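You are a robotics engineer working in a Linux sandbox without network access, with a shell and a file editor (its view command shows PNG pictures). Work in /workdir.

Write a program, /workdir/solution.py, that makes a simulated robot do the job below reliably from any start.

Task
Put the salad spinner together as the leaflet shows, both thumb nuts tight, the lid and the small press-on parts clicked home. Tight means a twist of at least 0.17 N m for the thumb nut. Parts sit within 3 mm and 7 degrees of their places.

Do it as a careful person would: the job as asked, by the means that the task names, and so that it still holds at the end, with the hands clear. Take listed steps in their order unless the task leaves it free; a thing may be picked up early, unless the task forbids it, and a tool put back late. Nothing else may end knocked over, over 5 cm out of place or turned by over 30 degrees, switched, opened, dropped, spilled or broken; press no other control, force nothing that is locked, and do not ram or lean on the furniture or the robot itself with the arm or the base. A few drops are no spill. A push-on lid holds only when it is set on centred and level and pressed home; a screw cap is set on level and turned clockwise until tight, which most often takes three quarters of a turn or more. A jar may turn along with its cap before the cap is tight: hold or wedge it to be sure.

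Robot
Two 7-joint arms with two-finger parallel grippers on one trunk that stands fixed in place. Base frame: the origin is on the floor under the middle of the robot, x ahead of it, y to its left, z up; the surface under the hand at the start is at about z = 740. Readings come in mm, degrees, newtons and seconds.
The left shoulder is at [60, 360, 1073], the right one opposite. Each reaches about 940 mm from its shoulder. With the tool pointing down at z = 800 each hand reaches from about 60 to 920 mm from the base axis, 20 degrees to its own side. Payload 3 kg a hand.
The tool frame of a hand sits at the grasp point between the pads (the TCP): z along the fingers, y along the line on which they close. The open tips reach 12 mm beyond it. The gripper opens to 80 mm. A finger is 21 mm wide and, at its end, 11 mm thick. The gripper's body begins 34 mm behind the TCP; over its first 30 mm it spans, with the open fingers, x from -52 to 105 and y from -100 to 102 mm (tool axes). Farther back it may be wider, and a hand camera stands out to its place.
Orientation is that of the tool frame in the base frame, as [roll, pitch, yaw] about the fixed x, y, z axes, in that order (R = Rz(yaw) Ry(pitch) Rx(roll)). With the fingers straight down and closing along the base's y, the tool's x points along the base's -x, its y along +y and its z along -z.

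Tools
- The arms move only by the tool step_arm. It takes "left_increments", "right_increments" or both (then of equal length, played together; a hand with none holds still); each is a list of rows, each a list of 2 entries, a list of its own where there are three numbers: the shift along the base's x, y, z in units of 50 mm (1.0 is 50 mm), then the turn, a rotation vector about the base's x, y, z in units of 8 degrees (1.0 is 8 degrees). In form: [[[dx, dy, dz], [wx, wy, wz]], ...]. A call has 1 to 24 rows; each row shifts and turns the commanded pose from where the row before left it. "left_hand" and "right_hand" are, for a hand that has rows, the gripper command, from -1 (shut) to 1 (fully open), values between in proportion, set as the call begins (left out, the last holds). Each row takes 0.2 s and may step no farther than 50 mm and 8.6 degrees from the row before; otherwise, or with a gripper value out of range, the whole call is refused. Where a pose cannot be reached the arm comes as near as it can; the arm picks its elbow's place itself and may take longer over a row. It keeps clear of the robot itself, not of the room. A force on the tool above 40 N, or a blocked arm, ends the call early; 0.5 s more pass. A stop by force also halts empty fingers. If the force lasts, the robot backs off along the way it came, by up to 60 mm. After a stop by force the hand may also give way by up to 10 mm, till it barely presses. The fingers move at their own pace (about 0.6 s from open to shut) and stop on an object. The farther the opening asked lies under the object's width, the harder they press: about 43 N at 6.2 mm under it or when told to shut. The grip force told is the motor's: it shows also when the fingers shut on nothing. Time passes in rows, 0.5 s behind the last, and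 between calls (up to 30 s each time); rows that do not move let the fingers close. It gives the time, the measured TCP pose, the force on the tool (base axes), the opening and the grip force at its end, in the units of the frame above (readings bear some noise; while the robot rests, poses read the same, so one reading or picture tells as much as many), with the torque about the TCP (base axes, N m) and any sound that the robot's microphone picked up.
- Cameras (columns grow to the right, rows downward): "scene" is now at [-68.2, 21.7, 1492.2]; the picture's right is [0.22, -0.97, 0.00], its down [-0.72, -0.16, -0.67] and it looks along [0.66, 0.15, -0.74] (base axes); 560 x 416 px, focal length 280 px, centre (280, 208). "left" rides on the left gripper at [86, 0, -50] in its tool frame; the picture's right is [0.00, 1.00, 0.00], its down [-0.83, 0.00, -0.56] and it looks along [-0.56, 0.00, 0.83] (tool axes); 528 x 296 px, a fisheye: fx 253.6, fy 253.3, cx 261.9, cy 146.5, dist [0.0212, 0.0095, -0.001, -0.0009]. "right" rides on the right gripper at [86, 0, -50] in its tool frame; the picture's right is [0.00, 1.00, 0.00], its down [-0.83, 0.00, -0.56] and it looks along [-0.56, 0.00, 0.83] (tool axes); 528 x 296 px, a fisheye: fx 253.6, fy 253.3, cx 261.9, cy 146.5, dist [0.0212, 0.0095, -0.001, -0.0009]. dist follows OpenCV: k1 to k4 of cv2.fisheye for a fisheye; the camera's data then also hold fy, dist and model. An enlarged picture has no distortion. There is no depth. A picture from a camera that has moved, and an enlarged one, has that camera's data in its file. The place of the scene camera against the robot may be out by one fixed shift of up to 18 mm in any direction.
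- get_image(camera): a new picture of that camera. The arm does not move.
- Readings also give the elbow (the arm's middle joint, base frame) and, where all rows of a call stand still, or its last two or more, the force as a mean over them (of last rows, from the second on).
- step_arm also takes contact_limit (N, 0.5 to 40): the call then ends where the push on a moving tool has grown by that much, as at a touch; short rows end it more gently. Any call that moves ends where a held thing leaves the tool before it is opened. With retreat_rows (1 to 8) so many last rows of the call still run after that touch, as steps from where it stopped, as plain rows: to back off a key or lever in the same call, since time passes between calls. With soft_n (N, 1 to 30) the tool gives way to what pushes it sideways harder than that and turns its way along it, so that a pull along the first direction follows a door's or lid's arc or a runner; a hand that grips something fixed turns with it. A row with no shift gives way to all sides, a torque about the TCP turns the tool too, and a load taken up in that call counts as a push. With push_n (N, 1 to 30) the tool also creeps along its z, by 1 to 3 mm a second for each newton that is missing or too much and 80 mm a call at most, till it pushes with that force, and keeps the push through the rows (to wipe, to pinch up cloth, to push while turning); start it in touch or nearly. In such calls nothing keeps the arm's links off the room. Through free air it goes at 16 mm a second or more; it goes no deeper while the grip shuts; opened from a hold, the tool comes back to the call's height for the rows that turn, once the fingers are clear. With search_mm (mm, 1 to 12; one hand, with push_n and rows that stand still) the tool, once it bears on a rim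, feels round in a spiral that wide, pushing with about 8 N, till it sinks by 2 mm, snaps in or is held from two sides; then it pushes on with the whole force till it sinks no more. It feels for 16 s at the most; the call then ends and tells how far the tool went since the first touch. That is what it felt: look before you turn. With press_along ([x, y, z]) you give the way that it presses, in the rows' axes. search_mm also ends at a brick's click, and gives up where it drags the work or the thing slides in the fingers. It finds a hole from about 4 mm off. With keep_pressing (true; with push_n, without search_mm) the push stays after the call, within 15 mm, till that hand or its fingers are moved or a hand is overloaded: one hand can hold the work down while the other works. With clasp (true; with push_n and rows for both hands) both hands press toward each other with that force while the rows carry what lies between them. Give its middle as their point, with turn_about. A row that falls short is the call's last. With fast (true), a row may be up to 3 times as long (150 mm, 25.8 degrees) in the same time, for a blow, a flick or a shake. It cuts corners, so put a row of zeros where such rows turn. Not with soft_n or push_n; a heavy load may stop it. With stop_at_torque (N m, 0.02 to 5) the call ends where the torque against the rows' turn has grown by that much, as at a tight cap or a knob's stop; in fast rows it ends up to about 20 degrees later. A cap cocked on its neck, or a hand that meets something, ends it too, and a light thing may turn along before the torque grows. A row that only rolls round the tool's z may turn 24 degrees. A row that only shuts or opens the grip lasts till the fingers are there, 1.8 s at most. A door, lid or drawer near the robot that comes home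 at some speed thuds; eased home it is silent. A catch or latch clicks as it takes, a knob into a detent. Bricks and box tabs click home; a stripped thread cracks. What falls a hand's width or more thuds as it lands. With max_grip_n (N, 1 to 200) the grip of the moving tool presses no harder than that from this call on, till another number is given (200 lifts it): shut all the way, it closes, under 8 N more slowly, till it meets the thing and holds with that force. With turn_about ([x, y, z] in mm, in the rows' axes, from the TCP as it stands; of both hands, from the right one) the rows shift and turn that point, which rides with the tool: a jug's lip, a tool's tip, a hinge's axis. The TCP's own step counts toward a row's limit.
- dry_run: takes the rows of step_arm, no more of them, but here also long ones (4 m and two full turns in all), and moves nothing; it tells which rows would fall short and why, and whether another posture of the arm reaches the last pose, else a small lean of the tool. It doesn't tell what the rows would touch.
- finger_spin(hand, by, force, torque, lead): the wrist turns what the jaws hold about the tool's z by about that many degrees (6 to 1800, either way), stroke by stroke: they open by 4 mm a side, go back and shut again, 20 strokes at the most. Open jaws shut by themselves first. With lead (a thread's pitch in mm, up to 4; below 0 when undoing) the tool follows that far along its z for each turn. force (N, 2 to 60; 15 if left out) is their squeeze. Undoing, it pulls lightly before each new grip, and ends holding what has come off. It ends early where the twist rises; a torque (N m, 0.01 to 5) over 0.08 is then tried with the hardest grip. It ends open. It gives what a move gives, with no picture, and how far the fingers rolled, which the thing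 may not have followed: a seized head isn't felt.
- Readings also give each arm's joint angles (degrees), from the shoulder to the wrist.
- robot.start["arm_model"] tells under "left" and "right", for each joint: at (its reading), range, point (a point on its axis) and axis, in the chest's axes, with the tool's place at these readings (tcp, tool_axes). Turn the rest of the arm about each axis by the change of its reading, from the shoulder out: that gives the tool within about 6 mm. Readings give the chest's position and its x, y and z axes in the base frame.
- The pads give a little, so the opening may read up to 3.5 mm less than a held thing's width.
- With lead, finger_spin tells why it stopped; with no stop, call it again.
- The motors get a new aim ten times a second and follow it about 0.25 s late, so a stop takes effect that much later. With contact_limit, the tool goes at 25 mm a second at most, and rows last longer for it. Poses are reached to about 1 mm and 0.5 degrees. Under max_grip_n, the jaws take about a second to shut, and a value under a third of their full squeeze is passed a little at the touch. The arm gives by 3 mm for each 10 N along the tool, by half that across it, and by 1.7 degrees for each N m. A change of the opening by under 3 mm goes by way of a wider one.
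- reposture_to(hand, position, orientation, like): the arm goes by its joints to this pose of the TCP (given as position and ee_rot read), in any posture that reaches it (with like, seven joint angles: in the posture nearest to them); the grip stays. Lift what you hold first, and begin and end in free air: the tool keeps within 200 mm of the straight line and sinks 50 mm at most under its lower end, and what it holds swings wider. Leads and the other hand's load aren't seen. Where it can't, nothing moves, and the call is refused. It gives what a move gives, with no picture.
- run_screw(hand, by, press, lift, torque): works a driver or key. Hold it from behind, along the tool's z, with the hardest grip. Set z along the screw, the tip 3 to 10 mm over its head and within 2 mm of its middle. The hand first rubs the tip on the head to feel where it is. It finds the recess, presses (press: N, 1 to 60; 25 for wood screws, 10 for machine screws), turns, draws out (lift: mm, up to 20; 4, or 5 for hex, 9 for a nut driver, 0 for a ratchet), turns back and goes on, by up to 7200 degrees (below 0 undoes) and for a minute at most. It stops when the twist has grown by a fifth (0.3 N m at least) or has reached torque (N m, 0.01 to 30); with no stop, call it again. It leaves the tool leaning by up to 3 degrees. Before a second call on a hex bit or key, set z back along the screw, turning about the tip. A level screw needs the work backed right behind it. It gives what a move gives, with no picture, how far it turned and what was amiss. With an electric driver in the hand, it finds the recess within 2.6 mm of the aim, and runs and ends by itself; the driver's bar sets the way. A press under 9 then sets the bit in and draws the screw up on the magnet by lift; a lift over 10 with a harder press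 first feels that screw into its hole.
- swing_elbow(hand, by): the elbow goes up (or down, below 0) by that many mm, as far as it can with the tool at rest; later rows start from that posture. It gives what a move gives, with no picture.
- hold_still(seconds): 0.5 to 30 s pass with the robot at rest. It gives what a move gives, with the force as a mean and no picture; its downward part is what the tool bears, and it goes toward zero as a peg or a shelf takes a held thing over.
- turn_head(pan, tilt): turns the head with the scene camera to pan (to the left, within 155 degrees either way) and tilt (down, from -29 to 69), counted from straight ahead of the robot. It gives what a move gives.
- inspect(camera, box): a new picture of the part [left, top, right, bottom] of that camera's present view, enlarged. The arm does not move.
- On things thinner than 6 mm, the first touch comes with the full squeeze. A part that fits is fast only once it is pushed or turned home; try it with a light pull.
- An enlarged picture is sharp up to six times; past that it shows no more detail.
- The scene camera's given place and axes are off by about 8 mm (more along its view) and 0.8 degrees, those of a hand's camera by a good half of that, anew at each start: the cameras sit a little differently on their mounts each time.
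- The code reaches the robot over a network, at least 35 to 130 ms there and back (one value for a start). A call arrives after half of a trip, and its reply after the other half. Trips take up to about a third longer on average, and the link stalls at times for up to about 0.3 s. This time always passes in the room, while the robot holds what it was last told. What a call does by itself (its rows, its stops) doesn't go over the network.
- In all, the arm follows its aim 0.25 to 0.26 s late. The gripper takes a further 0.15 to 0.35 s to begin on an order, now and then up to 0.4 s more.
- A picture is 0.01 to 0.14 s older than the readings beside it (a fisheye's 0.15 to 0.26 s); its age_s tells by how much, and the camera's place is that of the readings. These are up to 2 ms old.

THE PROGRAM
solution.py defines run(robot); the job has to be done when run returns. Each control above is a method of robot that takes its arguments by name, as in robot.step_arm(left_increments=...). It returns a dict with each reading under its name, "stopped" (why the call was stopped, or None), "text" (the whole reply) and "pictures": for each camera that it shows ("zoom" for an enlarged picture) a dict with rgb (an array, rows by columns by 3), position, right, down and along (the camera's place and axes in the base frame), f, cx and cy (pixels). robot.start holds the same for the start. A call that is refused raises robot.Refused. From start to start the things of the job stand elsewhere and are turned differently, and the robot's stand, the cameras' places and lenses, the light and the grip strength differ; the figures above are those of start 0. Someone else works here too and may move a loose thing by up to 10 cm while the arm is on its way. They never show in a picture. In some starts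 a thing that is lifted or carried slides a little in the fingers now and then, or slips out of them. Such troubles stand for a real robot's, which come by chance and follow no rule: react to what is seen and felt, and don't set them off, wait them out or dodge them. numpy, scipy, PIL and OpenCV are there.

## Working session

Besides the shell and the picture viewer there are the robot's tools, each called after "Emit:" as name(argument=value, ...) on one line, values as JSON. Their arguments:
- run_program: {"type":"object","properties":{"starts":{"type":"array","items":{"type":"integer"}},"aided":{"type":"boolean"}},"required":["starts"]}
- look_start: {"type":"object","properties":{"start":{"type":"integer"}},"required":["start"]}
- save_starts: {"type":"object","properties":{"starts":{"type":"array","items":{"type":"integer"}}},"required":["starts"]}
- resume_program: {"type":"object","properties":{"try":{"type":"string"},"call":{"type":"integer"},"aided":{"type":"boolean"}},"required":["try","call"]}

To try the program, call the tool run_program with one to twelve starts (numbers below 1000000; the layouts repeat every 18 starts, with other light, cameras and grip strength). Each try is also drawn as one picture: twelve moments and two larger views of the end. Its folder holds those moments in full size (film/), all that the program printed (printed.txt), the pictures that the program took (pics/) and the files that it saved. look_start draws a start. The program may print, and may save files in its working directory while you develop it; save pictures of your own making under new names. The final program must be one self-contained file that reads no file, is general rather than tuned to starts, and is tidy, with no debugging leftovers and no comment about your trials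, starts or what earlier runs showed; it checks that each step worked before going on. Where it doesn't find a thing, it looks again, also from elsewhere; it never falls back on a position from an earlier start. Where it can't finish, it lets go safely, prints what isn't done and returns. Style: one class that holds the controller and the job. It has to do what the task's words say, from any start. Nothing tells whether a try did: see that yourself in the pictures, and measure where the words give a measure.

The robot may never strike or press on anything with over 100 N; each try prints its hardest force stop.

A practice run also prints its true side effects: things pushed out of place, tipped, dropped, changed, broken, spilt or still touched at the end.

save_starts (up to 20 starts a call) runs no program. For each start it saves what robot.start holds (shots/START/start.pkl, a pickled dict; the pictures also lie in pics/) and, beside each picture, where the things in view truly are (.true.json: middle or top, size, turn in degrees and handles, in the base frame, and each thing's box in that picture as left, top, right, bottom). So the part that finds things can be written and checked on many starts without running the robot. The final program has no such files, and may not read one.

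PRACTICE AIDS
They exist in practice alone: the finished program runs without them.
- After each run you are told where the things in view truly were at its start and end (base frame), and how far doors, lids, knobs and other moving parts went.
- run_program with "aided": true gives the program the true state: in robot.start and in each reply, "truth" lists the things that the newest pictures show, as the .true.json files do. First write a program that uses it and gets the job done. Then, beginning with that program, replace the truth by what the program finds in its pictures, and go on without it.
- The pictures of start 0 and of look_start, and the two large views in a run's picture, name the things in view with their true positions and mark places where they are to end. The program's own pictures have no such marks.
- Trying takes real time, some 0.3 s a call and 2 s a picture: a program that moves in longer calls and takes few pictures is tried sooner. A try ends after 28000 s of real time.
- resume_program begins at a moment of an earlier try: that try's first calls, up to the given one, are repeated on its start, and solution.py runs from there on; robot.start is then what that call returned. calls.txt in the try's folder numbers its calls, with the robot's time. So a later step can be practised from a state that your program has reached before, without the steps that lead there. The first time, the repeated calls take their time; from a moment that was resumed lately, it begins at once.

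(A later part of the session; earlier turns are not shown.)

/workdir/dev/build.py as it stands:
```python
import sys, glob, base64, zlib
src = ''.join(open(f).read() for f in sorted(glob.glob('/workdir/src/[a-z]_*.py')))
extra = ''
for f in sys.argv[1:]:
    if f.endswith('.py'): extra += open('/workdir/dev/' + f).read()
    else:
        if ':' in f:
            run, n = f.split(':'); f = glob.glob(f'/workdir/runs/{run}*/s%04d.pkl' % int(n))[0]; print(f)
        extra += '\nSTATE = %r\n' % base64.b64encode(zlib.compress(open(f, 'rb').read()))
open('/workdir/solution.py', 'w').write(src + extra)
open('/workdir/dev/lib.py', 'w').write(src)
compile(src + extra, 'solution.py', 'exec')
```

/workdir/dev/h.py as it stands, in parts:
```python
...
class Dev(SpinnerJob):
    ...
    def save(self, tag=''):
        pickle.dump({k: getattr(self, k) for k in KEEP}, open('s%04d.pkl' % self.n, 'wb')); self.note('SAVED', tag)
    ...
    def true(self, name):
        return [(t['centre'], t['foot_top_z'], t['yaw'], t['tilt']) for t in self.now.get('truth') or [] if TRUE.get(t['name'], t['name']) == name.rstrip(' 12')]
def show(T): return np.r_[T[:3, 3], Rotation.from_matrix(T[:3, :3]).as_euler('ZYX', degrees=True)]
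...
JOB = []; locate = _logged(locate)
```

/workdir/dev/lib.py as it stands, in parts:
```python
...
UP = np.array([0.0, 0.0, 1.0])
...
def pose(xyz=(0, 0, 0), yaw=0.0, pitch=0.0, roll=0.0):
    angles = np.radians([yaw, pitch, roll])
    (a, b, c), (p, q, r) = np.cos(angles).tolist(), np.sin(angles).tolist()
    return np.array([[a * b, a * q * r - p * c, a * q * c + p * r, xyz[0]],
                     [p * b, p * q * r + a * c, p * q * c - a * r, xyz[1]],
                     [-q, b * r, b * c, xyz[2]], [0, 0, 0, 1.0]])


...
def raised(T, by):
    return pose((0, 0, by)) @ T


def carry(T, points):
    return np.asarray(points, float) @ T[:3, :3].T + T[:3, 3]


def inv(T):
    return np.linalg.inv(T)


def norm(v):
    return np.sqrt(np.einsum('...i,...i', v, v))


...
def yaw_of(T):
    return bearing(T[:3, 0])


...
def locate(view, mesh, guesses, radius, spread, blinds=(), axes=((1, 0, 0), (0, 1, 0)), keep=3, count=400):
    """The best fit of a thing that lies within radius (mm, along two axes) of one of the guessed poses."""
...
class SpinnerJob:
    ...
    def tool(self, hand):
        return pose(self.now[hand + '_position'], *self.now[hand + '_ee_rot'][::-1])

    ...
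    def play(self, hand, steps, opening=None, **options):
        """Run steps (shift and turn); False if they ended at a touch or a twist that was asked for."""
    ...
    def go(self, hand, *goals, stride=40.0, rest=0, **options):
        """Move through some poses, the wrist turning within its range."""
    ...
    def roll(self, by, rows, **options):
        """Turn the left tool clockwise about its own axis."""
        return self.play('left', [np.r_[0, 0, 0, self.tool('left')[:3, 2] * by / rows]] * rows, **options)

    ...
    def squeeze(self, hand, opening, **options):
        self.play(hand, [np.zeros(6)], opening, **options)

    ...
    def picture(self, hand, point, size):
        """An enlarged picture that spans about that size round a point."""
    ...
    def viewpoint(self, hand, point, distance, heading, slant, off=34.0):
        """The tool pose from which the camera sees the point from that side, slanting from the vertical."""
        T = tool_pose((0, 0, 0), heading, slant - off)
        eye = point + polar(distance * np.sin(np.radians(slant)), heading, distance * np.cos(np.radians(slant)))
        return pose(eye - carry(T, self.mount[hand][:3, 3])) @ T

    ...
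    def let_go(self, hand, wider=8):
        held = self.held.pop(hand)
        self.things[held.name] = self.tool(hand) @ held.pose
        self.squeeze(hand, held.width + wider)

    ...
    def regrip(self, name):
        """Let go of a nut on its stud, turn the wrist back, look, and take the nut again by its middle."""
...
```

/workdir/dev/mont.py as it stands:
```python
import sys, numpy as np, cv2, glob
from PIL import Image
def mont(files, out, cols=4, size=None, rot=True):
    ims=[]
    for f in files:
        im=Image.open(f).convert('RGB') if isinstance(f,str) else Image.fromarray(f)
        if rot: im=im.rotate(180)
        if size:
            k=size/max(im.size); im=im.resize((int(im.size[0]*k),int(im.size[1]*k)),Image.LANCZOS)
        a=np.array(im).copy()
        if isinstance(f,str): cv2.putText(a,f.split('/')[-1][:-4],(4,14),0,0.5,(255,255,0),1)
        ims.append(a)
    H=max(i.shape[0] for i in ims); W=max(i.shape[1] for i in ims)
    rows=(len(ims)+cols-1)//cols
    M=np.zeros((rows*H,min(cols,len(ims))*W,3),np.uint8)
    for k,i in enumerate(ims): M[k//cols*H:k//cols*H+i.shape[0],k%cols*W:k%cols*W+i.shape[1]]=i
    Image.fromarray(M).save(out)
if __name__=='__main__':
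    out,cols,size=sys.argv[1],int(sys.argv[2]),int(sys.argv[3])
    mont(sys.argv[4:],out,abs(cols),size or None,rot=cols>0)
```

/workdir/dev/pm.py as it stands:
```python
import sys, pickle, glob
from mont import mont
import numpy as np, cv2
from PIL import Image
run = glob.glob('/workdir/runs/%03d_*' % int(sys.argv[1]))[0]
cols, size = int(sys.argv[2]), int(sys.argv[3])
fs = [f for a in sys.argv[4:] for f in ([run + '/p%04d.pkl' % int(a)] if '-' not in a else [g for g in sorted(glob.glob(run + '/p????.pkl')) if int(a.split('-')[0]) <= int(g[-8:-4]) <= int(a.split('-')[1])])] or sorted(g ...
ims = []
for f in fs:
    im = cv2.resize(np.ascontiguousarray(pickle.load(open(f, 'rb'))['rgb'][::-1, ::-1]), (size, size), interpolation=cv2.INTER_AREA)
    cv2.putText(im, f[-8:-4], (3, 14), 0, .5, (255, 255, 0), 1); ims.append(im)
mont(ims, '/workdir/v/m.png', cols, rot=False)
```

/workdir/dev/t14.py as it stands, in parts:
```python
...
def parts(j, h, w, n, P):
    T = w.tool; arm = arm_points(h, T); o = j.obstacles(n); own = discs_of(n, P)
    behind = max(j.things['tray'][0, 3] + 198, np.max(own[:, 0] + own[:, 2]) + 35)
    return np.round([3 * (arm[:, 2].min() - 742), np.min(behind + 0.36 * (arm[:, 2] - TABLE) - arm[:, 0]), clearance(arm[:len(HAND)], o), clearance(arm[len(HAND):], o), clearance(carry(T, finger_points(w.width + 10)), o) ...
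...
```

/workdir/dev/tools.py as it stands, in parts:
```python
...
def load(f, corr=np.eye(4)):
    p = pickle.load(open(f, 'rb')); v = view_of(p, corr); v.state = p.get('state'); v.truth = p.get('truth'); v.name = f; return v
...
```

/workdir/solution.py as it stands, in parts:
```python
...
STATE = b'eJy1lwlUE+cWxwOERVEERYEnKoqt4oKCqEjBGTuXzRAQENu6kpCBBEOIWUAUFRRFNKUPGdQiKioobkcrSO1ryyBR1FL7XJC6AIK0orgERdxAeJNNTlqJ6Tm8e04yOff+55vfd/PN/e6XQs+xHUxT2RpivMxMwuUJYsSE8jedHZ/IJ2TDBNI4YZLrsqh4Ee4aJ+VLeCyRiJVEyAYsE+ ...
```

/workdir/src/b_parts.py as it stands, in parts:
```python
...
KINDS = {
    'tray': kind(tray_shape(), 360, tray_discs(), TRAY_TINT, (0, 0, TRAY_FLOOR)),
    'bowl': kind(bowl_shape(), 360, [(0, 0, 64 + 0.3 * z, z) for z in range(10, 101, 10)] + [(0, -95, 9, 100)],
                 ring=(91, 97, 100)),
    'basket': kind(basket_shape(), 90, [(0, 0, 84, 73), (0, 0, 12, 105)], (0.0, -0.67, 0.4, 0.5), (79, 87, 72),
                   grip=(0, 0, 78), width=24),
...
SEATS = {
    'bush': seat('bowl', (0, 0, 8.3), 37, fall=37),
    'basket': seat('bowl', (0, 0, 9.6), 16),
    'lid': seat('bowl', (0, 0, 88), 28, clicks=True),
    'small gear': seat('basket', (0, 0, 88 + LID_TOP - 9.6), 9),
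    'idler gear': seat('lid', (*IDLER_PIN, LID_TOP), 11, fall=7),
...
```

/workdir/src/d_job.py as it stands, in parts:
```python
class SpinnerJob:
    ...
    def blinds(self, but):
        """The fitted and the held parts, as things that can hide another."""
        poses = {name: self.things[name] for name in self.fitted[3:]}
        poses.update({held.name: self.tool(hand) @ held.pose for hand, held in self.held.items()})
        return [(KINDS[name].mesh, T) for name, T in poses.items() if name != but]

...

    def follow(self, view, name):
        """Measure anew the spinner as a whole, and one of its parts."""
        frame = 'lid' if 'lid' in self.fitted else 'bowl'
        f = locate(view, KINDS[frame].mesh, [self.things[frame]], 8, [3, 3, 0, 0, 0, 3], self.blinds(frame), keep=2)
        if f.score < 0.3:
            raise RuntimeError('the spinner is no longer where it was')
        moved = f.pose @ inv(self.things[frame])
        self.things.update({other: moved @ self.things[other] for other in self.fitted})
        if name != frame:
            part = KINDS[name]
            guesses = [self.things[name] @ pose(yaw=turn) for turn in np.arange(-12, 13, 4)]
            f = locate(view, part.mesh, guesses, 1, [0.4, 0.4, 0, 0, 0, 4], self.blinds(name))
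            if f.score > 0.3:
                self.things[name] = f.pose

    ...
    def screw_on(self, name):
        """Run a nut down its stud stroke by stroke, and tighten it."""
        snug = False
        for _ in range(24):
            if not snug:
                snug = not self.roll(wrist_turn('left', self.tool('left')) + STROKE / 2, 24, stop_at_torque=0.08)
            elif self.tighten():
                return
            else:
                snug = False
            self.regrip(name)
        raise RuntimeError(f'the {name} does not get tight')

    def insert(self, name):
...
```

View /workdir/v/m.png

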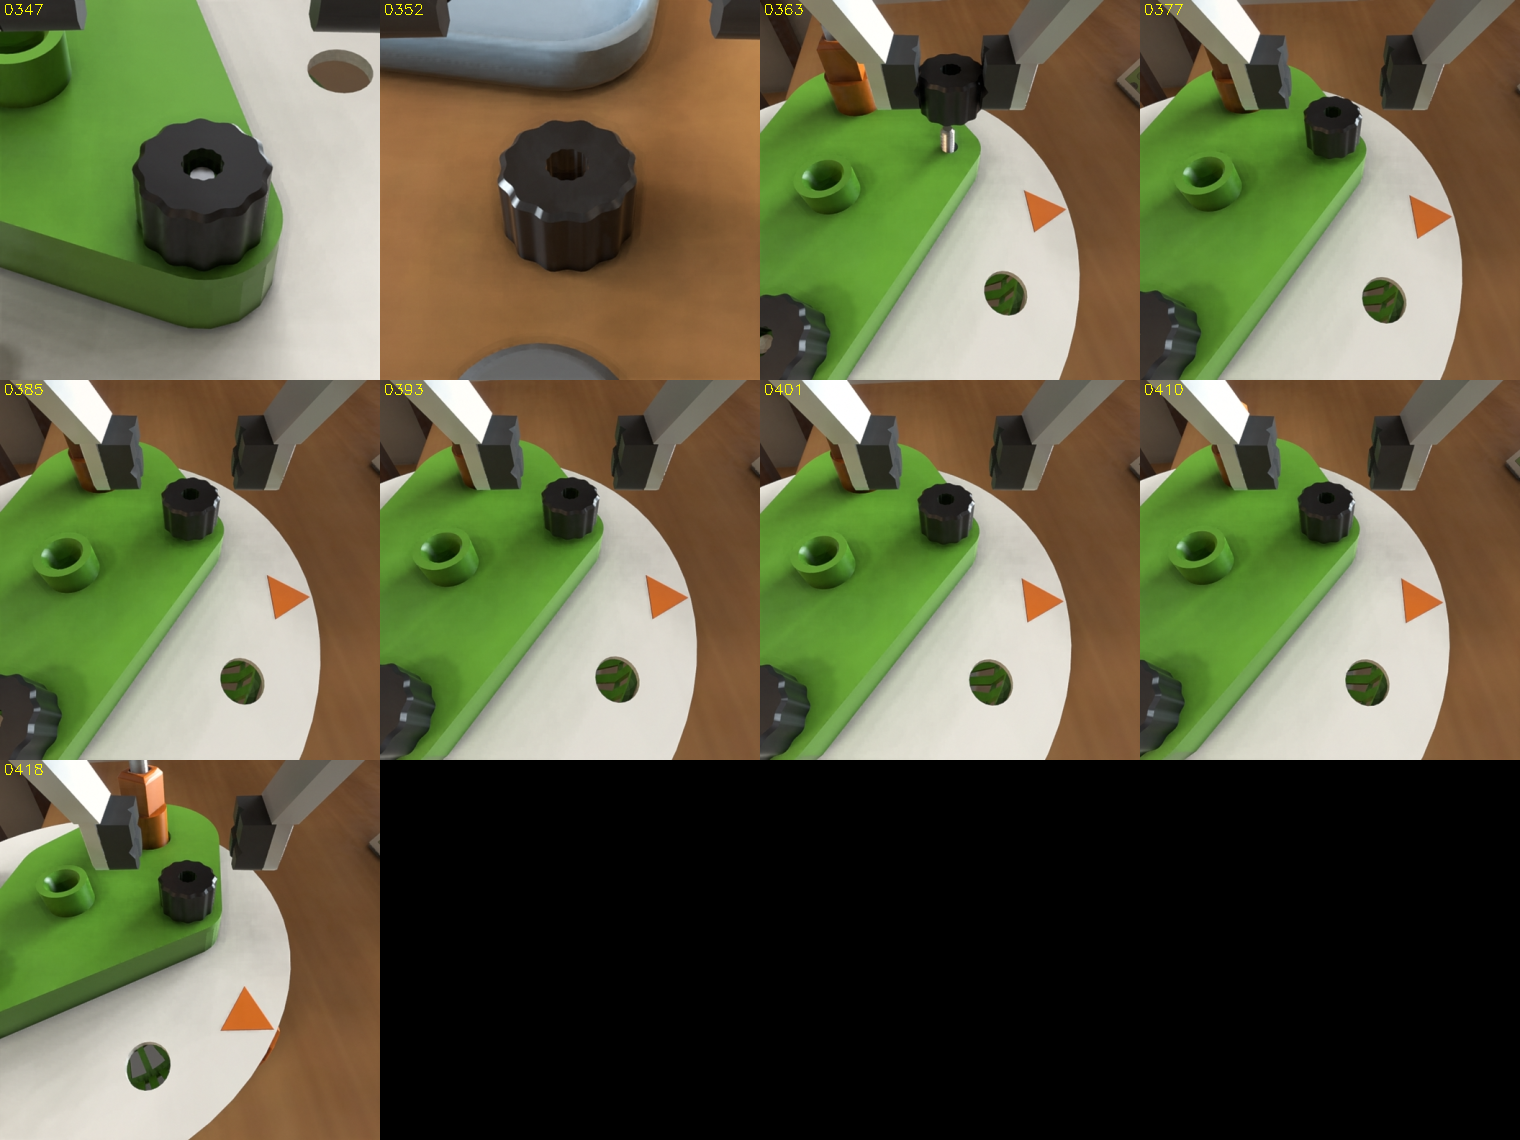

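```bash
cd /workdir && cat > dev/e9.py <<'E'
def run(robot):
    j = Dev(robot); JOB.append(j)
    def look(tag):
        j.picture('left', carry(j.tool('left'), (0, 0, 10)), 400)
        print(tag, j.now['left_position'], j.now['left_ee_rot'][2], 'F', j.now['left_force'], 'M', j.now['left_moment'][2], j.true('nut')[-1], j.true('lid')[0][::2], j.now.get('heard', ''))
    look('start'); j.roll(150, 14); look('150')
    for k in range(9):
        j.roll(12, 2); look(k)
    for k in range(3):
        j.roll(6, 2, push_n=15); look(k)
E
python dev/build.py h.py e9.py
```

```text
(no output)
```

Emit:
resume_program(try="028_start0", call=412, aided=true)

```text
start 0: the program ran to its end; ended at 618 s after 30 calls; force stops 0; side effects: spinner nut is still touched; picture: runs/029_start0/film.png
truly, at the start (base frame, mm): spinner bowl middle [566.0, 288.0, 790.0], turned 83.0 degrees; pivot bush middle [653.0, -65.0, 752.0], turned -131.0 degrees; spinner basket middle [757.0, 531.0, 792.0], turned -91.0 degrees; small gear middle [623.0, -221.0, 745.0], turned -13.0 degrees; idler gear middle [601.0, 114.0, 745.0], turned 67.0 degrees; large gear middle [660.0, 6.0, 768.0], turned -90.0 degrees; gear cover middle [745.0, -64.0, 758.0], turned -90.0 degrees; spinner crank middle [523.0, -245.0, 753.0], turned 53.0 degrees; spinner lid middle [541.0, 525.0, 778.0], turned 3.0 degrees; thumb nut middle [725.0, 136.0, 747.0], turned -64.0 degrees; thumb nut middle [483.0, 96.0, 747.0], turned 175.0 degrees; brake button middle [821.0, -114.0, 751.0], turned 180.0 degrees; drain stopper middle [478.0, 144.0, 751.0], turned 56.0 degrees; axle cap middle [455.0, -128.0, 746.0], turned 134.0 degrees; spinner grip middle [846.0, 8.0, 750.0], turned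 94.0 degrees; gear tray middle [645.0, -64.0, 749.0], turned -90.0 degrees
truly, at the end (base frame, mm): spinner bowl middle [587.0, 335.0, 790.0], turned 4.0 degrees; spinner basket middle [587.0, 339.0, 802.0], turned -177.0 degrees; large gear middle [645.0, 344.0, 869.0], turned -82.0 degrees; gear cover middle [603.0, 332.0, 859.0], turned 5.0 degrees; spinner crank middle [523.0, -245.0, 753.0], turned 53.0 degrees; spinner lid middle [587.0, 339.0, 866.0], turned 5.0 degrees; thumb nut middle [535.0, 335.0, 868.0], turned -99.0 degrees; thumb nut middle [615.0, 295.0, 870.0], turned 163.0 degrees; drain stopper middle [478.0, 144.0, 751.0], turned 56.0 degrees; axle cap middle [455.0, -128.0, 746.0], turned 134.0 degrees; spinner grip middle [846.0, 8.0, 750.0], turned 94.0 degrees; spinner leaflet middle [979.0, 293.0, 873.0], turned -89.0 degrees; gear tray middle [645.0, -64.0, 749.0], turned -90.0 degrees; red napkin middle [616.0, -596.0, 762.0]
start [613.2, 295.6, 879.7] -96.5 F [0.4, -0.1, -0.8] M -0.05 ([613.0, 296.0, 871.0], [864.0, 878.0], 78.0, 0) ([564.0, 280.0, 866.0], 81.0) 
150 [613.5, 295.8, 880.4] 113.4 F [-1.5, 0.0, -1.0] M -0.02 ([614.0, 295.0, 871.0], [864.0, 878.0], -72.0, 1) ([564.0, 279.0, 866.0], 80.0) 
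0 [613.8, 295.4, 880.7] 101.4 F [1.0, 0.1, -1.5] M 0.01 ([614.0, 295.0, 871.0], [864.0, 879.0], -84.0, 1) ([563.0, 285.0, 866.0], 73.0) 
1 [613.7, 295.4, 880.5] 89.4 F [-0.5, 0.0, -1.8] M 0.02 ([614.0, 295.0, 871.0], [864.0, 878.0], -96.0, 0) ([562.0, 292.0, 866.0], 65.0) 
2 [613.6, 294.6, 880.9] 77.6 F [0.4, -0.6, -3.2] M 0.03 ([613.0, 294.0, 872.0], [865.0, 879.0], -107.0, 1) ([562.0, 301.0, 867.0], 55.0) 
3 [613.1, 295.8, 881.1] 65.5 F [0.7, 0.4, -3.0] M -0.03 ([613.0, 295.0, 872.0], [865.0, 879.0], -119.0, 1) ([563.0, 310.0, 867.0], 45.0) 
4 [613.5, 295.8, 880.7] 53.4 F [-0.5, -0.9, -3.5] M 0.04 ([613.0, 295.0, 872.0], [865.0, 879.0], -132.0, 0) ([567.0, 320.0, 867.0], 34.0) 
5 [614.1, 295.7, 880.2] 41.5 F [0.1, -0.7, -3.2] M 0.01 ([614.0, 295.0, 871.0], [864.0, 878.0], -143.0, 0) ([569.0, 322.0, 867.0], 31.0) 
6 [613.4, 296.0, 879.9] 29.5 F [-0.4, -0.4, -2.7] M 0.01 ([613.0, 296.0, 871.0], [864.0, 878.0], -155.0, 0) ([572.0, 327.0, 866.0], 25.0) 
7 [613.1, 295.6, 880.4] 17.4 F [-0.6, 0.0, -3.3] M -0.02 ([612.0, 295.0, 871.0], [864.0, 879.0], -167.0, 1) ([577.0, 333.0, 867.0], 16.0) 
8 [613.6, 295.4, 880.7] 5.4 F [0.3, 0.1, -2.0] M 0.0 ([613.0, 295.0, 872.0], [865.0, 879.0], -180.0, 0) ([585.0, 339.0, 867.0], 5.0) 
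0 [615.3, 294.9, 879.1] -0.7 F [-4.4, -0.6, 18.1] M -0.03 ([614.0, 295.0, 870.0], [863.0, 877.0], 175.0, 0) ([587.0, 339.0, 866.0], 5.0) 
1 [615.5, 294.8, 879.1] -6.4 F [-3.4, -0.3, 15.9] M -0.06 ([615.0, 295.0, 870.0], [863.0, 877.0], 169.0, 0) ([587.0, 339.0, 866.0], 5.0) 
2 [615.5, 294.8, 879.1] -12.4 F [-3.7, 0.0, 16.2] M -0.04 ([615.0, 295.0, 870.0], [863.0, 877.0], 163.0, 0) ([587.0, 339.0, 866.0], 5.0)
```

```bash
cd /workdir
python - <<'E'
p='src/d_job.py'; s=open(p).read()
s=s.replace("STROKE / 2, 24, stop_at_torque=0.08)","STROKE / 2, 24, push_n=4, stop_at_torque=0.1)")
s=s.replace('''    def follow(self, view, name):
        """Measure anew the spinner as a whole, and one of its parts."""
        frame = 'lid' if 'lid' in self.fitted else 'bowl'
        f = locate(view, KINDS[frame].mesh, [self.things[frame]], 8, [3, 3, 0, 0, 0, 3], self.blinds(frame), keep=2)
        if f.score < 0.3:
''','''    def follow(self, view, name):
        """Measure anew the spinner as a whole, which may have turned about the tool, and one of its parts."""
        frame, pivot = 'lid' if 'lid' in self.fitted else 'bowl', pose(self.now['left_position'])
        for turns, radius in (((0,), 8), (range(-60, 21, 8), 14)):
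            guesses = [pivot @ pose(yaw=turn) @ inv(pivot) @ self.things[frame] for turn in turns]
            f = locate(view, KINDS[frame].mesh, guesses, radius, [3, 3, 0, 0, 0, 3], self.blinds(frame), keep=2)
            if f.score > 0.4:
                break
        if f.score < 0.3:
''')
open(p,'w').write(s)
E
cat > dev/e9.py <<'E'
def run(robot):
    j = Dev(robot); JOB.append(j)
    for name in SEATS:
        if name not in j.fitted:
            try: j.insert(name)
            except RuntimeError as e:
                print(name, 'ERR', e)
                if 'sit at home' not in str(e): break
                j.fitted.append(name)
            print(name, j.clicked, show(j.things[name]), j.true(name)); j.save(name)
E
grep SAVED runs/028_start0/log.txt; python dev/build.py h.py e9.py 028:347
```

```text
#347 485s SAVED nut 1
/workdir/runs/028_start0/s0347.pkl
```

Emit:
resume_program(try="028_start0", call=347, aided=true)

```text
start 0: the program ran to its end; ended at 657 s after 114 calls; force stops 0; side effects: none; picture: runs/030_start0/film.png
truly, at the start (base frame, mm): spinner bowl middle [566.0, 288.0, 790.0], turned 83.0 degrees; pivot bush middle [653.0, -65.0, 752.0], turned -131.0 degrees; spinner basket middle [757.0, 531.0, 792.0], turned -91.0 degrees; small gear middle [623.0, -221.0, 745.0], turned -13.0 degrees; idler gear middle [601.0, 114.0, 745.0], turned 67.0 degrees; large gear middle [660.0, 6.0, 768.0], turned -90.0 degrees; gear cover middle [745.0, -64.0, 758.0], turned -90.0 degrees; spinner crank middle [523.0, -245.0, 753.0], turned 53.0 degrees; spinner lid middle [541.0, 525.0, 778.0], turned 3.0 degrees; thumb nut middle [725.0, 136.0, 747.0], turned -64.0 degrees; thumb nut middle [483.0, 96.0, 747.0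], turned 175.0 degrees; brake button middle [821.0, -114.0, 751.0], turned 180.0 degrees; drain stopper middle [478.0, 144.0, 751.0], turned 56.0 degrees; axle cap middle [455.0, -128.0, 746.0], turned 134.0 degrees; spinner grip middle [846.0, 8.0, 750.0], turned 94.0 degrees; gear tray middle [645.0, -64.0, 749.0], turned -90.0 degrees
truly, at the end (base frame, mm): spinner bowl middle [573.0, 332.0, 790.0], turned 27.0 degrees; spinner basket middle [572.0, 335.0, 802.0], turned -153.0 degrees; large gear middle [623.0, 361.0, 869.0], turned -60.0 degrees; gear cover middle [589.0, 334.0, 859.0], turned 27.0 degrees; spinner crank middle [523.0, -245.0, 753.0], turned 53.0 degrees; spinner lid middle [571.0, 335.0, 866.0], turned 27.0 degrees; thumb nut middle [525.0, 311.0, 868.0], turned -76.0 degrees; thumb nut middle [613.0, 305.0, 869.0], turned -49.0 degrees; brake button middle [821.0, -114.0, 751.0], turned 180.0 degrees; drain stopper middle [478.0, 144.0, 751.0], turned 56.0 degrees; axle cap middle [455.0, -128.0, 746.0], turned 134.0 degrees; spinner grip middle [846.0, 8.0, 750.0], turned 94.0 degrees; spinner leaflet middle [979.0, 293.0, 873.0], turned -89.0 degrees; red napkin middle [616.0, -596.0, 762.0]; gear tray middle [645.0, -64.0, 749.0], turned -90.0 degrees
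nut 2 ERR the nut 2 is not on its stud
```

```bash
cd /workdir && cut -c1-190 runs/030_start0/log.txt | sed 's/<screw_on//; s/<insert//; s/stopped in row/row/' | grep  "l  roll \|locate\|tighten\|close_on" | tail -48; python - <<'E'
import pickle,glob
for f in sorted(glob.glob('/workdir/runs/030_start0/p*.pkl'))[1:]:
    T=pickle.load(open(f,'rb'))['truth']
    print(f[-8:-4],[(t['centre'],t['yaw']) for t in T if t['name'] in('thumb nut','spinner lid')])
E
```

```text
#355 498s    locate stopper [483.  100.9 740.   -1.8   0.    0. ] moved [  -9.2    7.4   -5.9   83.8  -12.4 -145.8] score 0.26 283
#355 498s    locate cap [484.1  97.4 740.   -5.1   0.    0. ] moved [  -5.1    3.1  -10.   120.7  -21.4 -122.1] score 0.34 299
#359 505s l  squeeze<close_on<grasp<fetch<bring<inser [483.9, 96.6, 755.6] [-180.0, 0.1, 93.0] F [0.1, -0.7, -0.4] M [-0.02, -0.02, 0.0] w 20.6 
#365 516s    locate nut 1 [611.7 296.7 886.2 170.3  -0.2   0.3] moved [-0.1  0.   0.  -0.2  0.3  0. ] score 0.82 236
#365 516s    locate lid [561.6 278.5 828.   82.    0.    0. ] moved [-0.5 -1.2  0.   0.   0.   2.1] score 0.86 147
#378 532s l  roll [611.4, 295.7, 882.3] [180.0, 0.0, -6.9] F [1.1, 0.9, 3.5] M [0.0, 0.09, 0.01] w 20.6 
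#383 539s    locate lid [562.6 278.7 828.   82.    0.    0. ] moved [ 1.   0.2  0.   0.   0.  -0.1] score 0.84 154
#383 539s    locate nut 1 [611.5 296.8 866.4  82.    0.    0. ] moved [-0.1  0.8  0.4  0.   0.   0. ] score 0.70 336
#387 544s l  squeeze<close_on<regrip [611.4, 296.4, 883.1] [179.9, 0.0, -96.5] F [-1.5, 0.5, -0.2] M [0.02, -0.03, 0.01] w 20.4 
#388 549s l  roll [611.7, 296.0, 882.3] [-180.0, 0.0, -6.5] F [-2.1, -1.5, 2.0] M [-0.01, -0.09, -0.02] w 20.4 
#393 555s    locate lid [563.1 279.1 828.   81.3   0.    0. ] moved [ 0.5  0.4  0.   0.   0.  -0.6] score 0.87 154
#393 555s    locate nut 1 [612.2 296.2 866.   81.3   0.    0. ] moved [-0.   0.3 -0.   0.   0.   0. ] score 0.72 336
#395 558s l  squeeze<close_on<regrip [612.1, 295.8, 882.9] [179.9, 0.0, -96.5] F [0.1, 0.4, -0.2] M [-0.02, 0.02, -0.01] w 20.5 
#396 564s l  roll [612.2, 295.9, 882.1] [179.9, 0.0, -7.1] F [-0.8, -0.9, 5.8] M [-0.01, 0.02, 0.04] w 20.5 
#401 570s    locate lid [563.2 279.2 828.   81.3   0.    0. ] moved [ 0.1  0.1  0.   0.   0.  -0. ] score 0.87 151
#401 570s    locate nut 1 [612.4 296.7 864.8  81.3   0.    0. ] moved [ 0.1  0.7 -1.2  0.   0.   0. ] score 0.72 336
#403 573s l  squeeze<close_on<regrip [612.3, 296.8, 882.0] [-179.7, 0.3, -96.7] F [1.5, 1.2, -0.6] M [0.0, 0.0, 0.03] w 20.4 
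#404 578s l  roll [611.7, 297.1, 881.0] [179.9, -0.4, -6.7] F [-3.4, -0.7, 3.7] M [-0.07, 0.03, 0.0] w 20.4 
#409 584s    locate lid [563.3 280.3 828.   81.1   0.    0. ] moved [ 0.1  1.   0.   0.   0.  -0.3] score 0.85 157
#409 584s    locate nut 1 [612.6 297.2 864.4  81.1   0.    0. ] moved [ 0.1  0.3 -1.6  0.   0.   0. ] score 0.73 336
#412 588s l  squeeze<close_on<regrip [612.5, 297.8, 880.8] [-180.0, -0.1, -96.6] F [1.4, -0.1, 0.6] M [0.06, 0.01, 0.0] w 20.6 
#413 593s l  roll [611.5, 297.4, 880.4] [-179.8, 0.0, 48.2] F [-1.1, 2.3, -0.3] M [0.03, -0.03, 0.01] w 20.6 {'stopped': 'row 21 (left hand): the torque grew by th
#418 599s    locate lid [561.2 288.4 828.   79.6   0.    0. ] moved [-2.1  8.1  0.   0.   0.  -1.4] score 0.55 160
#418 599s    locate nut 1 [612.  302.6 860.2  79.6   0.    0. ] moved [ 1.3 -1.1 -5.8  0.   0.   0. ] score 0.54 336
#420 601s l  squeeze<close_on<regrip [612.0, 302.2, 875.5] [-179.7, 0.1, -96.5] F [2.7, -0.5, -0.2] M [0.0, 0.04, -0.02] w 20.8 
#421 602s l  roll<tighten [612.5, 302.0, 875.2] [-179.8, 0.0, -100.3] F [-0.1, 1.0, 8.9] M [-0.01, 0.11, 0.01] w 20.8 
#422 603s l  roll<tighten [612.8, 302.3, 875.1] [-179.8, 0.2, -104.5] F [-0.7, -2.0, 14.0] M [-0.13, 0.19, -0.02] w 20.8 
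#423 604s l  roll<tighten [613.2, 302.2, 875.0] [-179.7, 0.2, -108.2] F [-2.4, -1.4, 16.3] M [-0.06, 0.2, -0.02] w 20.8 
#424 604s l  roll<tighten [613.5, 301.9, 875.2] [-179.7, 0.1, -112.3] F [2.4, -1.4, 12.0] M [0.05, 0.0, 0.04] w 20.8 
#429 611s    locate lid [561.  288.9 828.   79.5   0.    0. ] moved [-0.2  0.5  0.   0.   0.  -0.1] score 0.52 169
#429 611s    locate nut 1 [611.5 303.  861.   79.5   0.    0. ] moved [ 0.9 -1.1 -5.   0.   0.   0. ] score 0.44 337
#434 617s l  squeeze<close_on<regrip [611.8, 302.5, 877.7] [-179.8, 0.0, -96.3] F [2.0, 0.2, -0.3] M [-0.01, 0.01, -0.02] w 20.4 
#435 622s l  roll [609.9, 303.2, 877.1] [-179.9, -0.5, 24.8] F [-0.4, -0.1, -1.0] M [0.02, -0.09, 0.03] w 20.3 {'stopped': 'row 22 (left hand): the torque grew by 
#440 628s    locate lid [556.3 292.6 828.   79.8   0.    0. ] moved [-4.7  3.7  0.   0.   0.   0.3] score 0.10 158
#440 628s    locate lid [564.9 322.  828.   43.4   0.    0. ] moved [  5.8  15.1   0.    0.    0.  -16.1] score 0.62 231
#440 628s    locate nut 1 [613.6 304.3 864.   43.4   0.    0. ] moved [-0.3 -0.7 -2.   0.   0.   0. ] score 0.76 337
#444 633s l  squeeze<close_on<regrip [614.1, 305.3, 880.9] [-179.9, -0.2, -96.3] F [0.2, 0.9, 0.4] M [-0.05, 0.0, -0.02] w 20.2 
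#445 634s l  roll<tighten [614.3, 305.2, 880.9] [-179.9, -0.2, -100.3] F [-3.5, 1.7, 12.6] M [0.05, 0.18, -0.04] w 20.2 
#446 635s l  roll<tighten [614.3, 305.1, 880.9] [-179.9, -0.2, -104.3] F [-2.3, 2.1, 13.7] M [0.05, 0.23, 0.03] w 20.2 
#447 636s l  roll<tighten [614.3, 305.1, 880.8] [-179.9, -0.2, -108.1] F [-2.6, 1.7, 14.2] M [0.04, 0.19, -0.01] w 20.2 
#448 636s l  roll<tighten [614.4, 305.1, 880.8] [-179.9, -0.1, -112.2] F [-2.5, 1.3, 14.0] M [0.01, 0.2, -0.01] w 20.2 
#453 643s    locate lid [564.8 321.9 828.   43.4   0.    0. ] moved [-0.1 -0.1  0.   0.   0.   0. ] score 0.77 178
#453 643s    locate nut 1 [613.9 304.  864.   43.4   0.    0. ] moved [ 0. -1. -2.  0.  0.  0.] score 0.76 336
#455 645s l  squeeze<close_on<regrip [614.0, 303.5, 881.1] [-179.9, 0.3, -95.8] F [-1.0, -0.4, 1.5] M [0.04, -0.16, 0.03] w 20.6 
#456 651s l  roll [614.6, 304.7, 880.5] [-179.8, -0.4, -5.6] F [-3.1, 1.6, 5.3] M [0.06, 0.01, 0.09] w 20.6 
#461 657s    locate lid [566.  329.2 828.   42.2   0.    0. ] moved [ 1.2  7.3  0.   0.   0.  -1.2] score 0.18 229
#461 657s    locate lid [571.3 335.1 828.   16.    0.    0. ] moved [-2.7 -2.5  0.   0.   0.  -7.4] score 0.57 204
#461 657s    locate nut 1 [607.4 298.5 864.9  16.    0.    0. ] moved [ 0.3  1.  -1.1  0.   0.   0. ] score 0.27 335
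0365 [([562.0, 278.0, 866.0], 82.0), ([554.0, 227.0, 868.0], -21.0), ([612.0, 297.0, 893.0], -17.0)]
0383 [([562.0, 279.0, 866.0], 82.0), ([555.0, 227.0, 868.0], -22.0), ([611.0, 296.0, 874.0], 76.0)]
0393 [([563.0, 279.0, 866.0], 81.0), ([555.0, 228.0, 868.0], -22.0), ([612.0, 296.0, 873.0], 166.0)]
0401 [([563.0, 279.0, 866.0], 81.0), ([555.0, 228.0, 868.0], -22.0), ([612.0, 296.0, 872.0], -104.0)]
0409 [([564.0, 280.0, 866.0], 81.0), ([555.0, 229.0, 868.0], -22.0), ([613.0, 297.0, 871.0], -14.0)]
0418 [([561.0, 289.0, 866.0], 73.0), ([546.0, 239.0, 868.0], -31.0), ([612.0, 298.0, 871.0], 131.0)]
0429 [([561.0, 289.0, 866.0], 73.0), ([545.0, 239.0, 868.0], -30.0), ([612.0, 298.0, 871.0], 116.0)]
0440 [([565.0, 322.0, 866.0], 44.0), ([527.0, 286.0, 868.0], -60.0), ([614.0, 305.0, 870.0], -124.0)]
0453 [([565.0, 322.0, 866.0], 44.0), ([527.0, 286.0, 868.0], -60.0), ([614.0, 305.0, 870.0], -140.0)]
0461 [([571.0, 335.0, 866.0], 27.0), ([525.0, 311.0, 868.0], -76.0), ([613.0, 305.0, 869.0], -49.0)]
```

```bash
cd /workdir && cat > dev/e9.py <<'E'
def run(robot):
    j = Dev(robot); JOB.append(j)
    P = np.array([595, 315, 895.0])
    V = j.viewpoint('right', P, 270, -120, 84); j.go('right', raised(V, 120), V, rest=2)
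    def look(tag):
        j.picture('right', P, 170)
        print(tag, j.now['left_position'], j.now['left_ee_rot'][2], 'F', j.now['left_force'], 'M', j.now['left_moment'], j.true('lid')[0][::2], j.now.get('heard', ''))
    look('start'); j.roll(24, 4, push_n=4); look('24'); j.roll(160, 20, push_n=4); look('184')
    for k in range(6):
        j.roll(8, 2, push_n=4); look(k)
E
python dev/build.py h.py e9.py
```

```text
(no output)
```

Emit:
resume_program(try="030_start0", call=412, aided=true)

```text
start 0: the program ran to its end; ended at 608 s after 21 calls; force stops 0; side effects: spinner nut is still touched; picture: runs/031_start0/film.png
truly, at the start (base frame, mm): spinner bowl middle [566.0, 288.0, 790.0], turned 83.0 degrees; pivot bush middle [653.0, -65.0, 752.0], turned -131.0 degrees; spinner basket middle [757.0, 531.0, 792.0], turned -91.0 degrees; small gear middle [623.0, -221.0, 745.0], turned -13.0 degrees; idler gear middle [601.0, 114.0, 745.0], turned 67.0 degrees; large gear middle [660.0, 6.0, 768.0], turned -90.0 degrees; gear cover middle [745.0, -64.0, 758.0], turned -90.0 degrees; spinner crank middle [523.0, -245.0, 753.0], turned 53.0 degrees; spinner lid middle [541.0, 525.0, 778.0], turned 3.0 degrees; thumb nut middle [725.0, 136.0, 747.0], turned -64.0 degrees; thumb nut middle [483.0, 96.0, 747.0], turned 175.0 degrees; brake button middle [821.0, -114.0, 751.0], turned 180.0 degrees; drain stopper middle [478.0, 144.0, 751.0], turned 56.0 degrees; axle cap middle [455.0, -128.0, 746.0], turned 134.0 degrees; spinner grip middle [846.0, 8.0, 750.0], turned 94.0 degrees; gear tray middle [645.0, -64.0, 749.0], turned -90.0 degrees
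truly, at the end (base frame, mm): spinner bowl middle [565.0, 293.0, 790.0], turned 65.0 degrees; spinner basket middle [561.0, 294.0, 802.0], turned -113.0 degrees; large gear middle [585.0, 347.0, 869.0], turned -22.0 degrees; gear cover middle [575.0, 305.0, 859.0], turned 66.0 degrees; spinner crank middle [523.0, -245.0, 753.0], turned 53.0 degrees; spinner lid middle [561.0, 294.0, 866.0], turned 66.0 degrees; thumb nut middle [540.0, 247.0, 868.0], turned -38.0 degrees; thumb nut middle [613.0, 297.0, 871.0], turned 166.0 degrees; drain stopper middle [478.0, 144.0, 751.0], turned 56.0 degrees; axle cap middle [455.0, -128.0, 746.0], turned 134.0 degrees; spinner grip middle [846.0, 8.0, 750.0], turned 94.0 degrees; spinner leaflet middle [979.0, 293.0, 873.0], turned -89.0 degrees; gear tray middle [645.0, -64.0, 749.0], turned -90.0 degrees
start [612.8, 297.4, 880.9] -47.9 F [2.8, 0.3, 0.4] M [-0.06, -0.01, 0.02] ([561.0, 294.0, 866.0], 66.0) 
24 [613.0, 297.4, 880.7] -71.8 F [-0.6, -1.0, 5.5] M [0.01, 0.01, 0.0] ([561.0, 294.0, 866.0], 66.0) 
184 [612.9, 297.1, 880.4] 128.1 F [-1.4, 0.2, 3.6] M [-0.02, 0.0, 0.0] ([561.0, 294.0, 866.0], 66.0) 
0 [612.8, 297.1, 880.4] 120.0 F [0.5, 0.4, 2.8] M [-0.05, 0.17, -0.04] ([561.0, 294.0, 866.0], 66.0) 
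1 [612.9, 297.1, 880.4] 112.3 F [-0.4, 0.2, 2.7] M [-0.01, 0.06, 0.02] ([561.0, 294.0, 866.0], 66.0) 
2 [612.8, 297.1, 880.4] 104.2 F [0.9, 0.0, 2.5] M [-0.02, 0.22, 0.02] ([561.0, 294.0, 866.0], 66.0) 
3 [612.8, 297.1, 880.3] 95.9 F [-0.1, 0.2, 3.1] M [-0.02, 0.29, -0.01] ([561.0, 294.0, 866.0], 66.0) 
4 [612.8, 297.1, 880.3] 88.0 F [1.4, 0.1, 3.8] M [-0.09, 0.27, -0.01] ([561.0, 294.0, 866.0], 66.0) 
5 [612.8, 297.1, 880.3] 80.1 F [-0.7, -0.2, 4.9] M [-0.06, 0.31, -0.01] ([561.0, 294.0, 866.0], 66.0)
```

```bash
cd /workdir/dev; python pm.py 31 3 480
```

```text
(no output)
```

View /workdir/v/m.png

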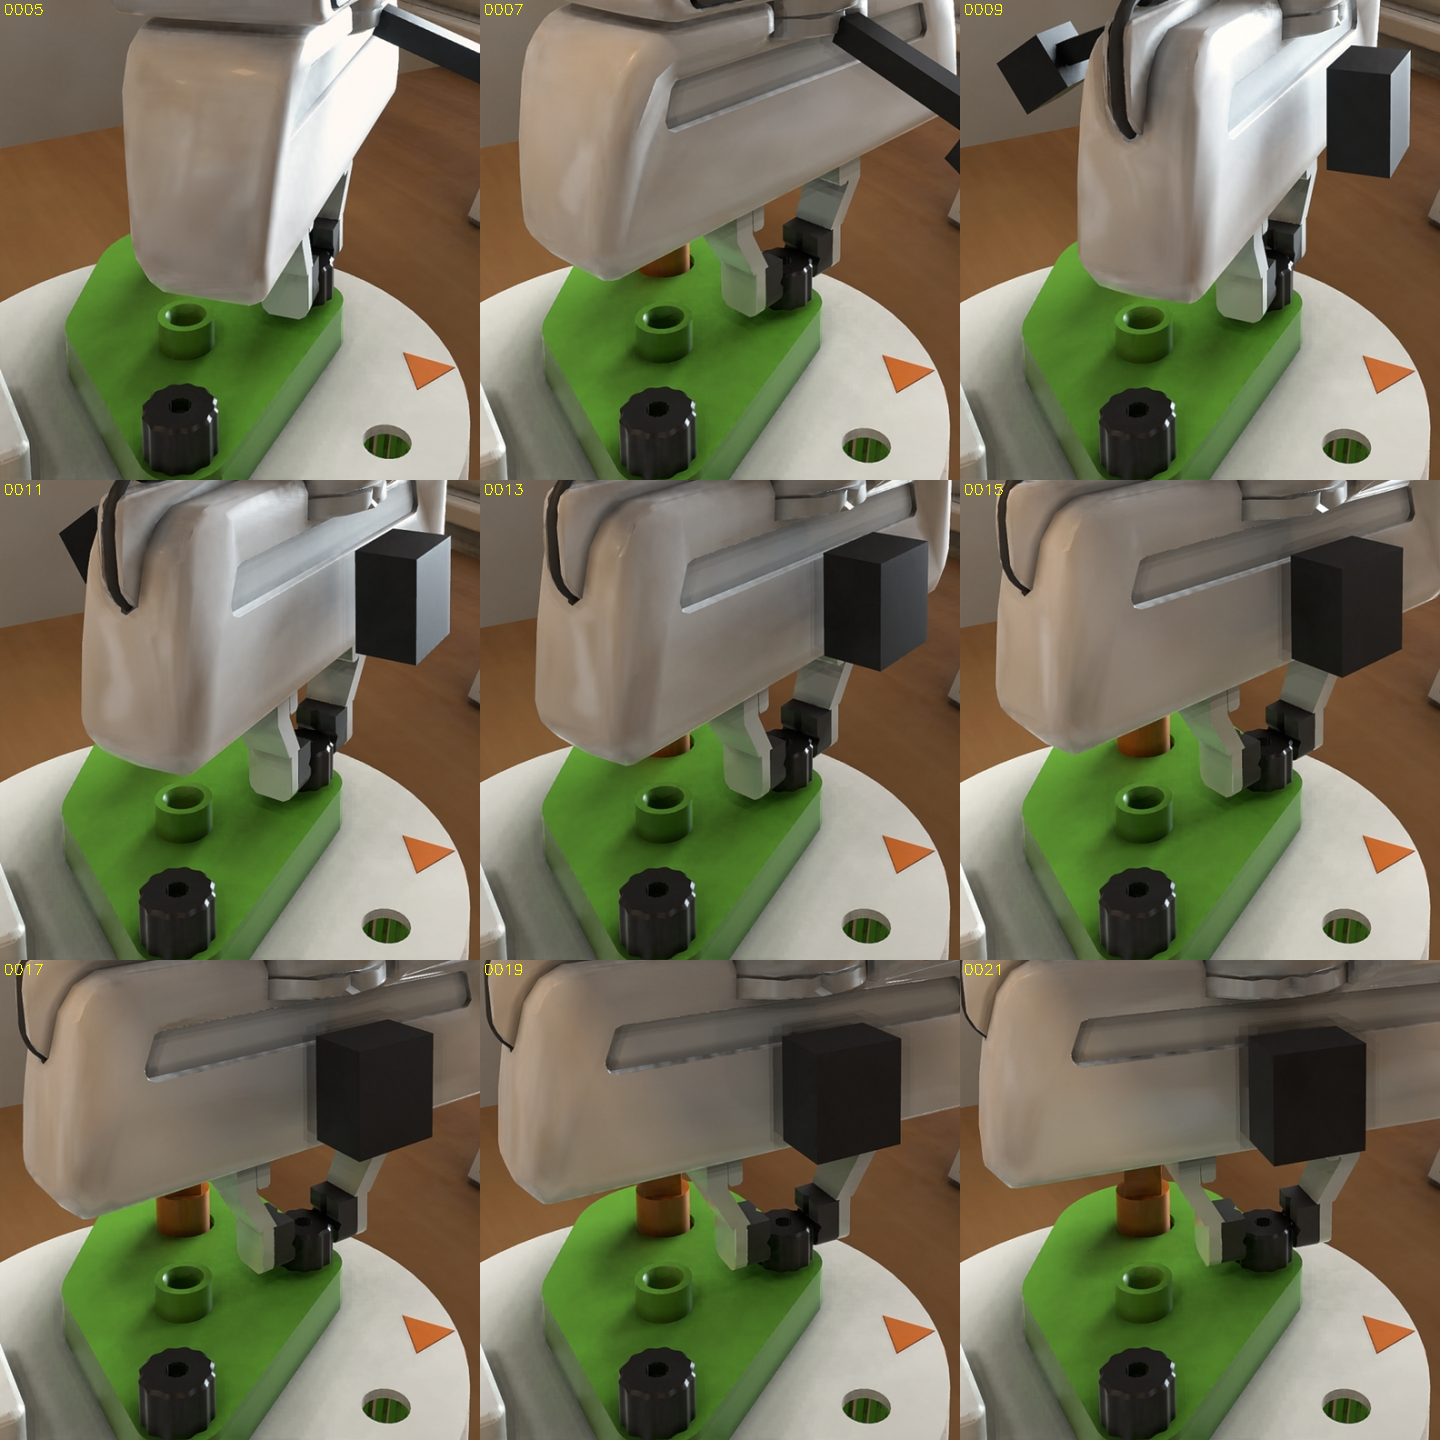

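```bash
cd /workdir; sed -n '345,352p;408,420p' runs/030_start0/calls.txt; head -3 runs/030_start0/log.txt | cut -c1-150; sed -n '410,418p' runs/031_start0/calls.txt; head -4 runs/031_start0/log.txt | cut -c1-200; grep "^#41[0-3]" runs/030_start0/log.txt | cut -c1-160; ls runs/031_start0 runs/031_start0/film | head -40
```

```text
345 483.1 s step_arm
346 484.8 s step_arm
347 484.9 s inspect
348 486.0 s hold_still
349 486.1 s get_image
350 486.2 s get_image
351 487.6 s step_arm
352 491.1 s step_arm
408 584.4 s step_arm
409 584.4 s inspect
410 586.0 s step_arm
411 586.8 s step_arm
412 588.0 s step_arm
413 592.7 s step_arm
414 593.8 s step_arm
415 594.6 s step_arm
416 597.6 s step_arm
417 598.6 s step_arm
418 598.7 s inspect
419 600.1 s step_arm
420 601.3 s step_arm
#351 488s l  travel<fetch<bring<insert [554.9, 228.0, 946.1] [-179.5, 0.4, -143.5] F [-0.1, 0.5, 0.4] M [-0.03, -0.01, 0.0] w 28.2 
#352 491s l  travel<fetch<bring<insert [483.2, 96.6, 948.5] [179.9, -0.2, 99.8] F [0.9, -0.8, -0.2] M [0.02, 0.0, 0.03] w 32.4 
#353 492s l  travel<fetch<bring<insert [482.4, 95.3, 906.6] [179.9, -0.1, 100.1] F [-0.4, 0.6, -0.3] M [0.0, 0.01, -0.01] w 32.4 
410 587.1 s step_arm
411 587.9 s step_arm
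412 589.1 s step_arm
413 590.1 s hold_still
414 590.2 s get_image
415 590.3 s get_image
416 594.5 s step_arm
417 594.6 s inspect
418 596.2 s step_arm
#4 594s r   [499.9, 116.4, 1076.8] [179.9, 46.3, -120.1] F [-0.1, -0.1, 0.3] M [-0.01, 0.02, -0.02] w 42.1 
#5 594s r inspect picture [499.9, 116.4, 1076.8] [179.9, 46.3, -120.1] F [-0.1, -0.1, 0.3] M [-0.01, 0.02, -0.02] w 42.1 
#6 596s l  roll [613.0, 297.4, 880.7] [-179.5, -0.3, -71.8] F [-0.6, -1.0, 5.5] M [0.01, 0.01, 0.0] w 20.5 
#7 596s r inspect picture [499.6, 117.2, 1077.2] [179.9, 46.3, -120.1] F [0.6, -0.1, 0.1] M [0.02, -0.01, 0.0] w 42.1 
#410 586s l  regrip<screw_on<insert [612.0, 297.8, 880.5] [179.9, -0.1, -96.5] F [0.4, 0.3, 0.6] M [0.07, 0.0, 0.02] w 32.9 
#411 587s l  settle<regrip<screw_on<insert [612.1, 297.8, 880.7] [-180.0, -0.1, -96.6] F [-0.9, 0.1, 0.2] M [0.03, 0.0, 0.0] w 32.9 
#412 588s l  squeeze<close_on<regrip<screw_on<insert [612.5, 297.8, 880.8] [-180.0, -0.1, -96.6] F [1.4, -0.1, 0.6] M [0.06, 0.01, 0.0] w 20.6 
#413 593s l  roll<screw_on<insert [611.5, 297.4, 880.4] [-179.8, 0.0, 48.2] F [-1.1, 2.3, -0.3] M [0.03, -0.03, 0.01] w 20.6 {'stopped': 'stopped in row 21 (lef
runs/031_start0:
calls.txt
film
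film.png
log.txt
p0005.pkl
p0007.pkl
p0009.pkl
p0011.pkl
p0013.pkl
p0015.pkl
p0017.pkl
p0019.pkl
p0021.pkl
pics
printed.txt
solution.py

runs/031_start0/film:
00_485s.png
01_485s.png
02_512s.png
03_512s.png
04_539s.png
05_539s.png
06_570s.png
07_570s.png
08_601s.png
09_601s.png
10_608s.png
11_608s.png
```

```bash
cd /workdir
cat > dev/e9.py <<'E'
def run(robot):
    j = Dev(robot); JOB.append(j)
    j.let_go('left', 12) if 0 else None
    st = pickle.loads(zlib.decompress(base64.b64decode(STATE)))
    M = pose((561, 294, 828), 66) @ inv(j.things['lid']); j.things = {n: M @ T if n in j.fitted else T for n, T in j.things.items()}
    j.held['left'] = Record(name='nut 2', width=20.5, pose=pose((0, 0, 16.5), roll=180)); j.things.pop('nut 2')
    for tag, axis, opt in [('tool', 0, {}), ('base', 1, {}), ('soft2', 1, dict(soft_n=2)), ('soft1', 1, dict(soft_n=1)), ('weak', 1, dict(max_grip_n=12))] * 2:
        j.regrip('nut 2'); y0 = yaw_of(j.things['lid']); out = []
        if 'max_grip_n' in opt: j.squeeze('left', 0, **opt)
        a = -UP if axis else j.tool('left')[:3, 2]
        for sign in (1, -1):
            for k in range(4):
                j.play('left', [np.r_[0, 0, 0, a * 11.25 * sign]] * 6, push_n=4, **opt)
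                out.append(norm(np.array(j.now['left_moment'][:2])))
        if 'max_grip_n' in opt: j.squeeze('left', 0, max_grip_n=200)
        j.picture('left', carry(j.tool('left'), (0, 0, 10)), 400)
        print(tag, 'lid %.1f' % y0, ' '.join('%.2f' % m for m in out), j.now['left_position'], j.now['left_ee_rot'], j.true('lid')[0][::2])
E
python dev/build.py h.py e9.py 028:347
```

```text
/workdir/runs/028_start0/s0347.pkl
```

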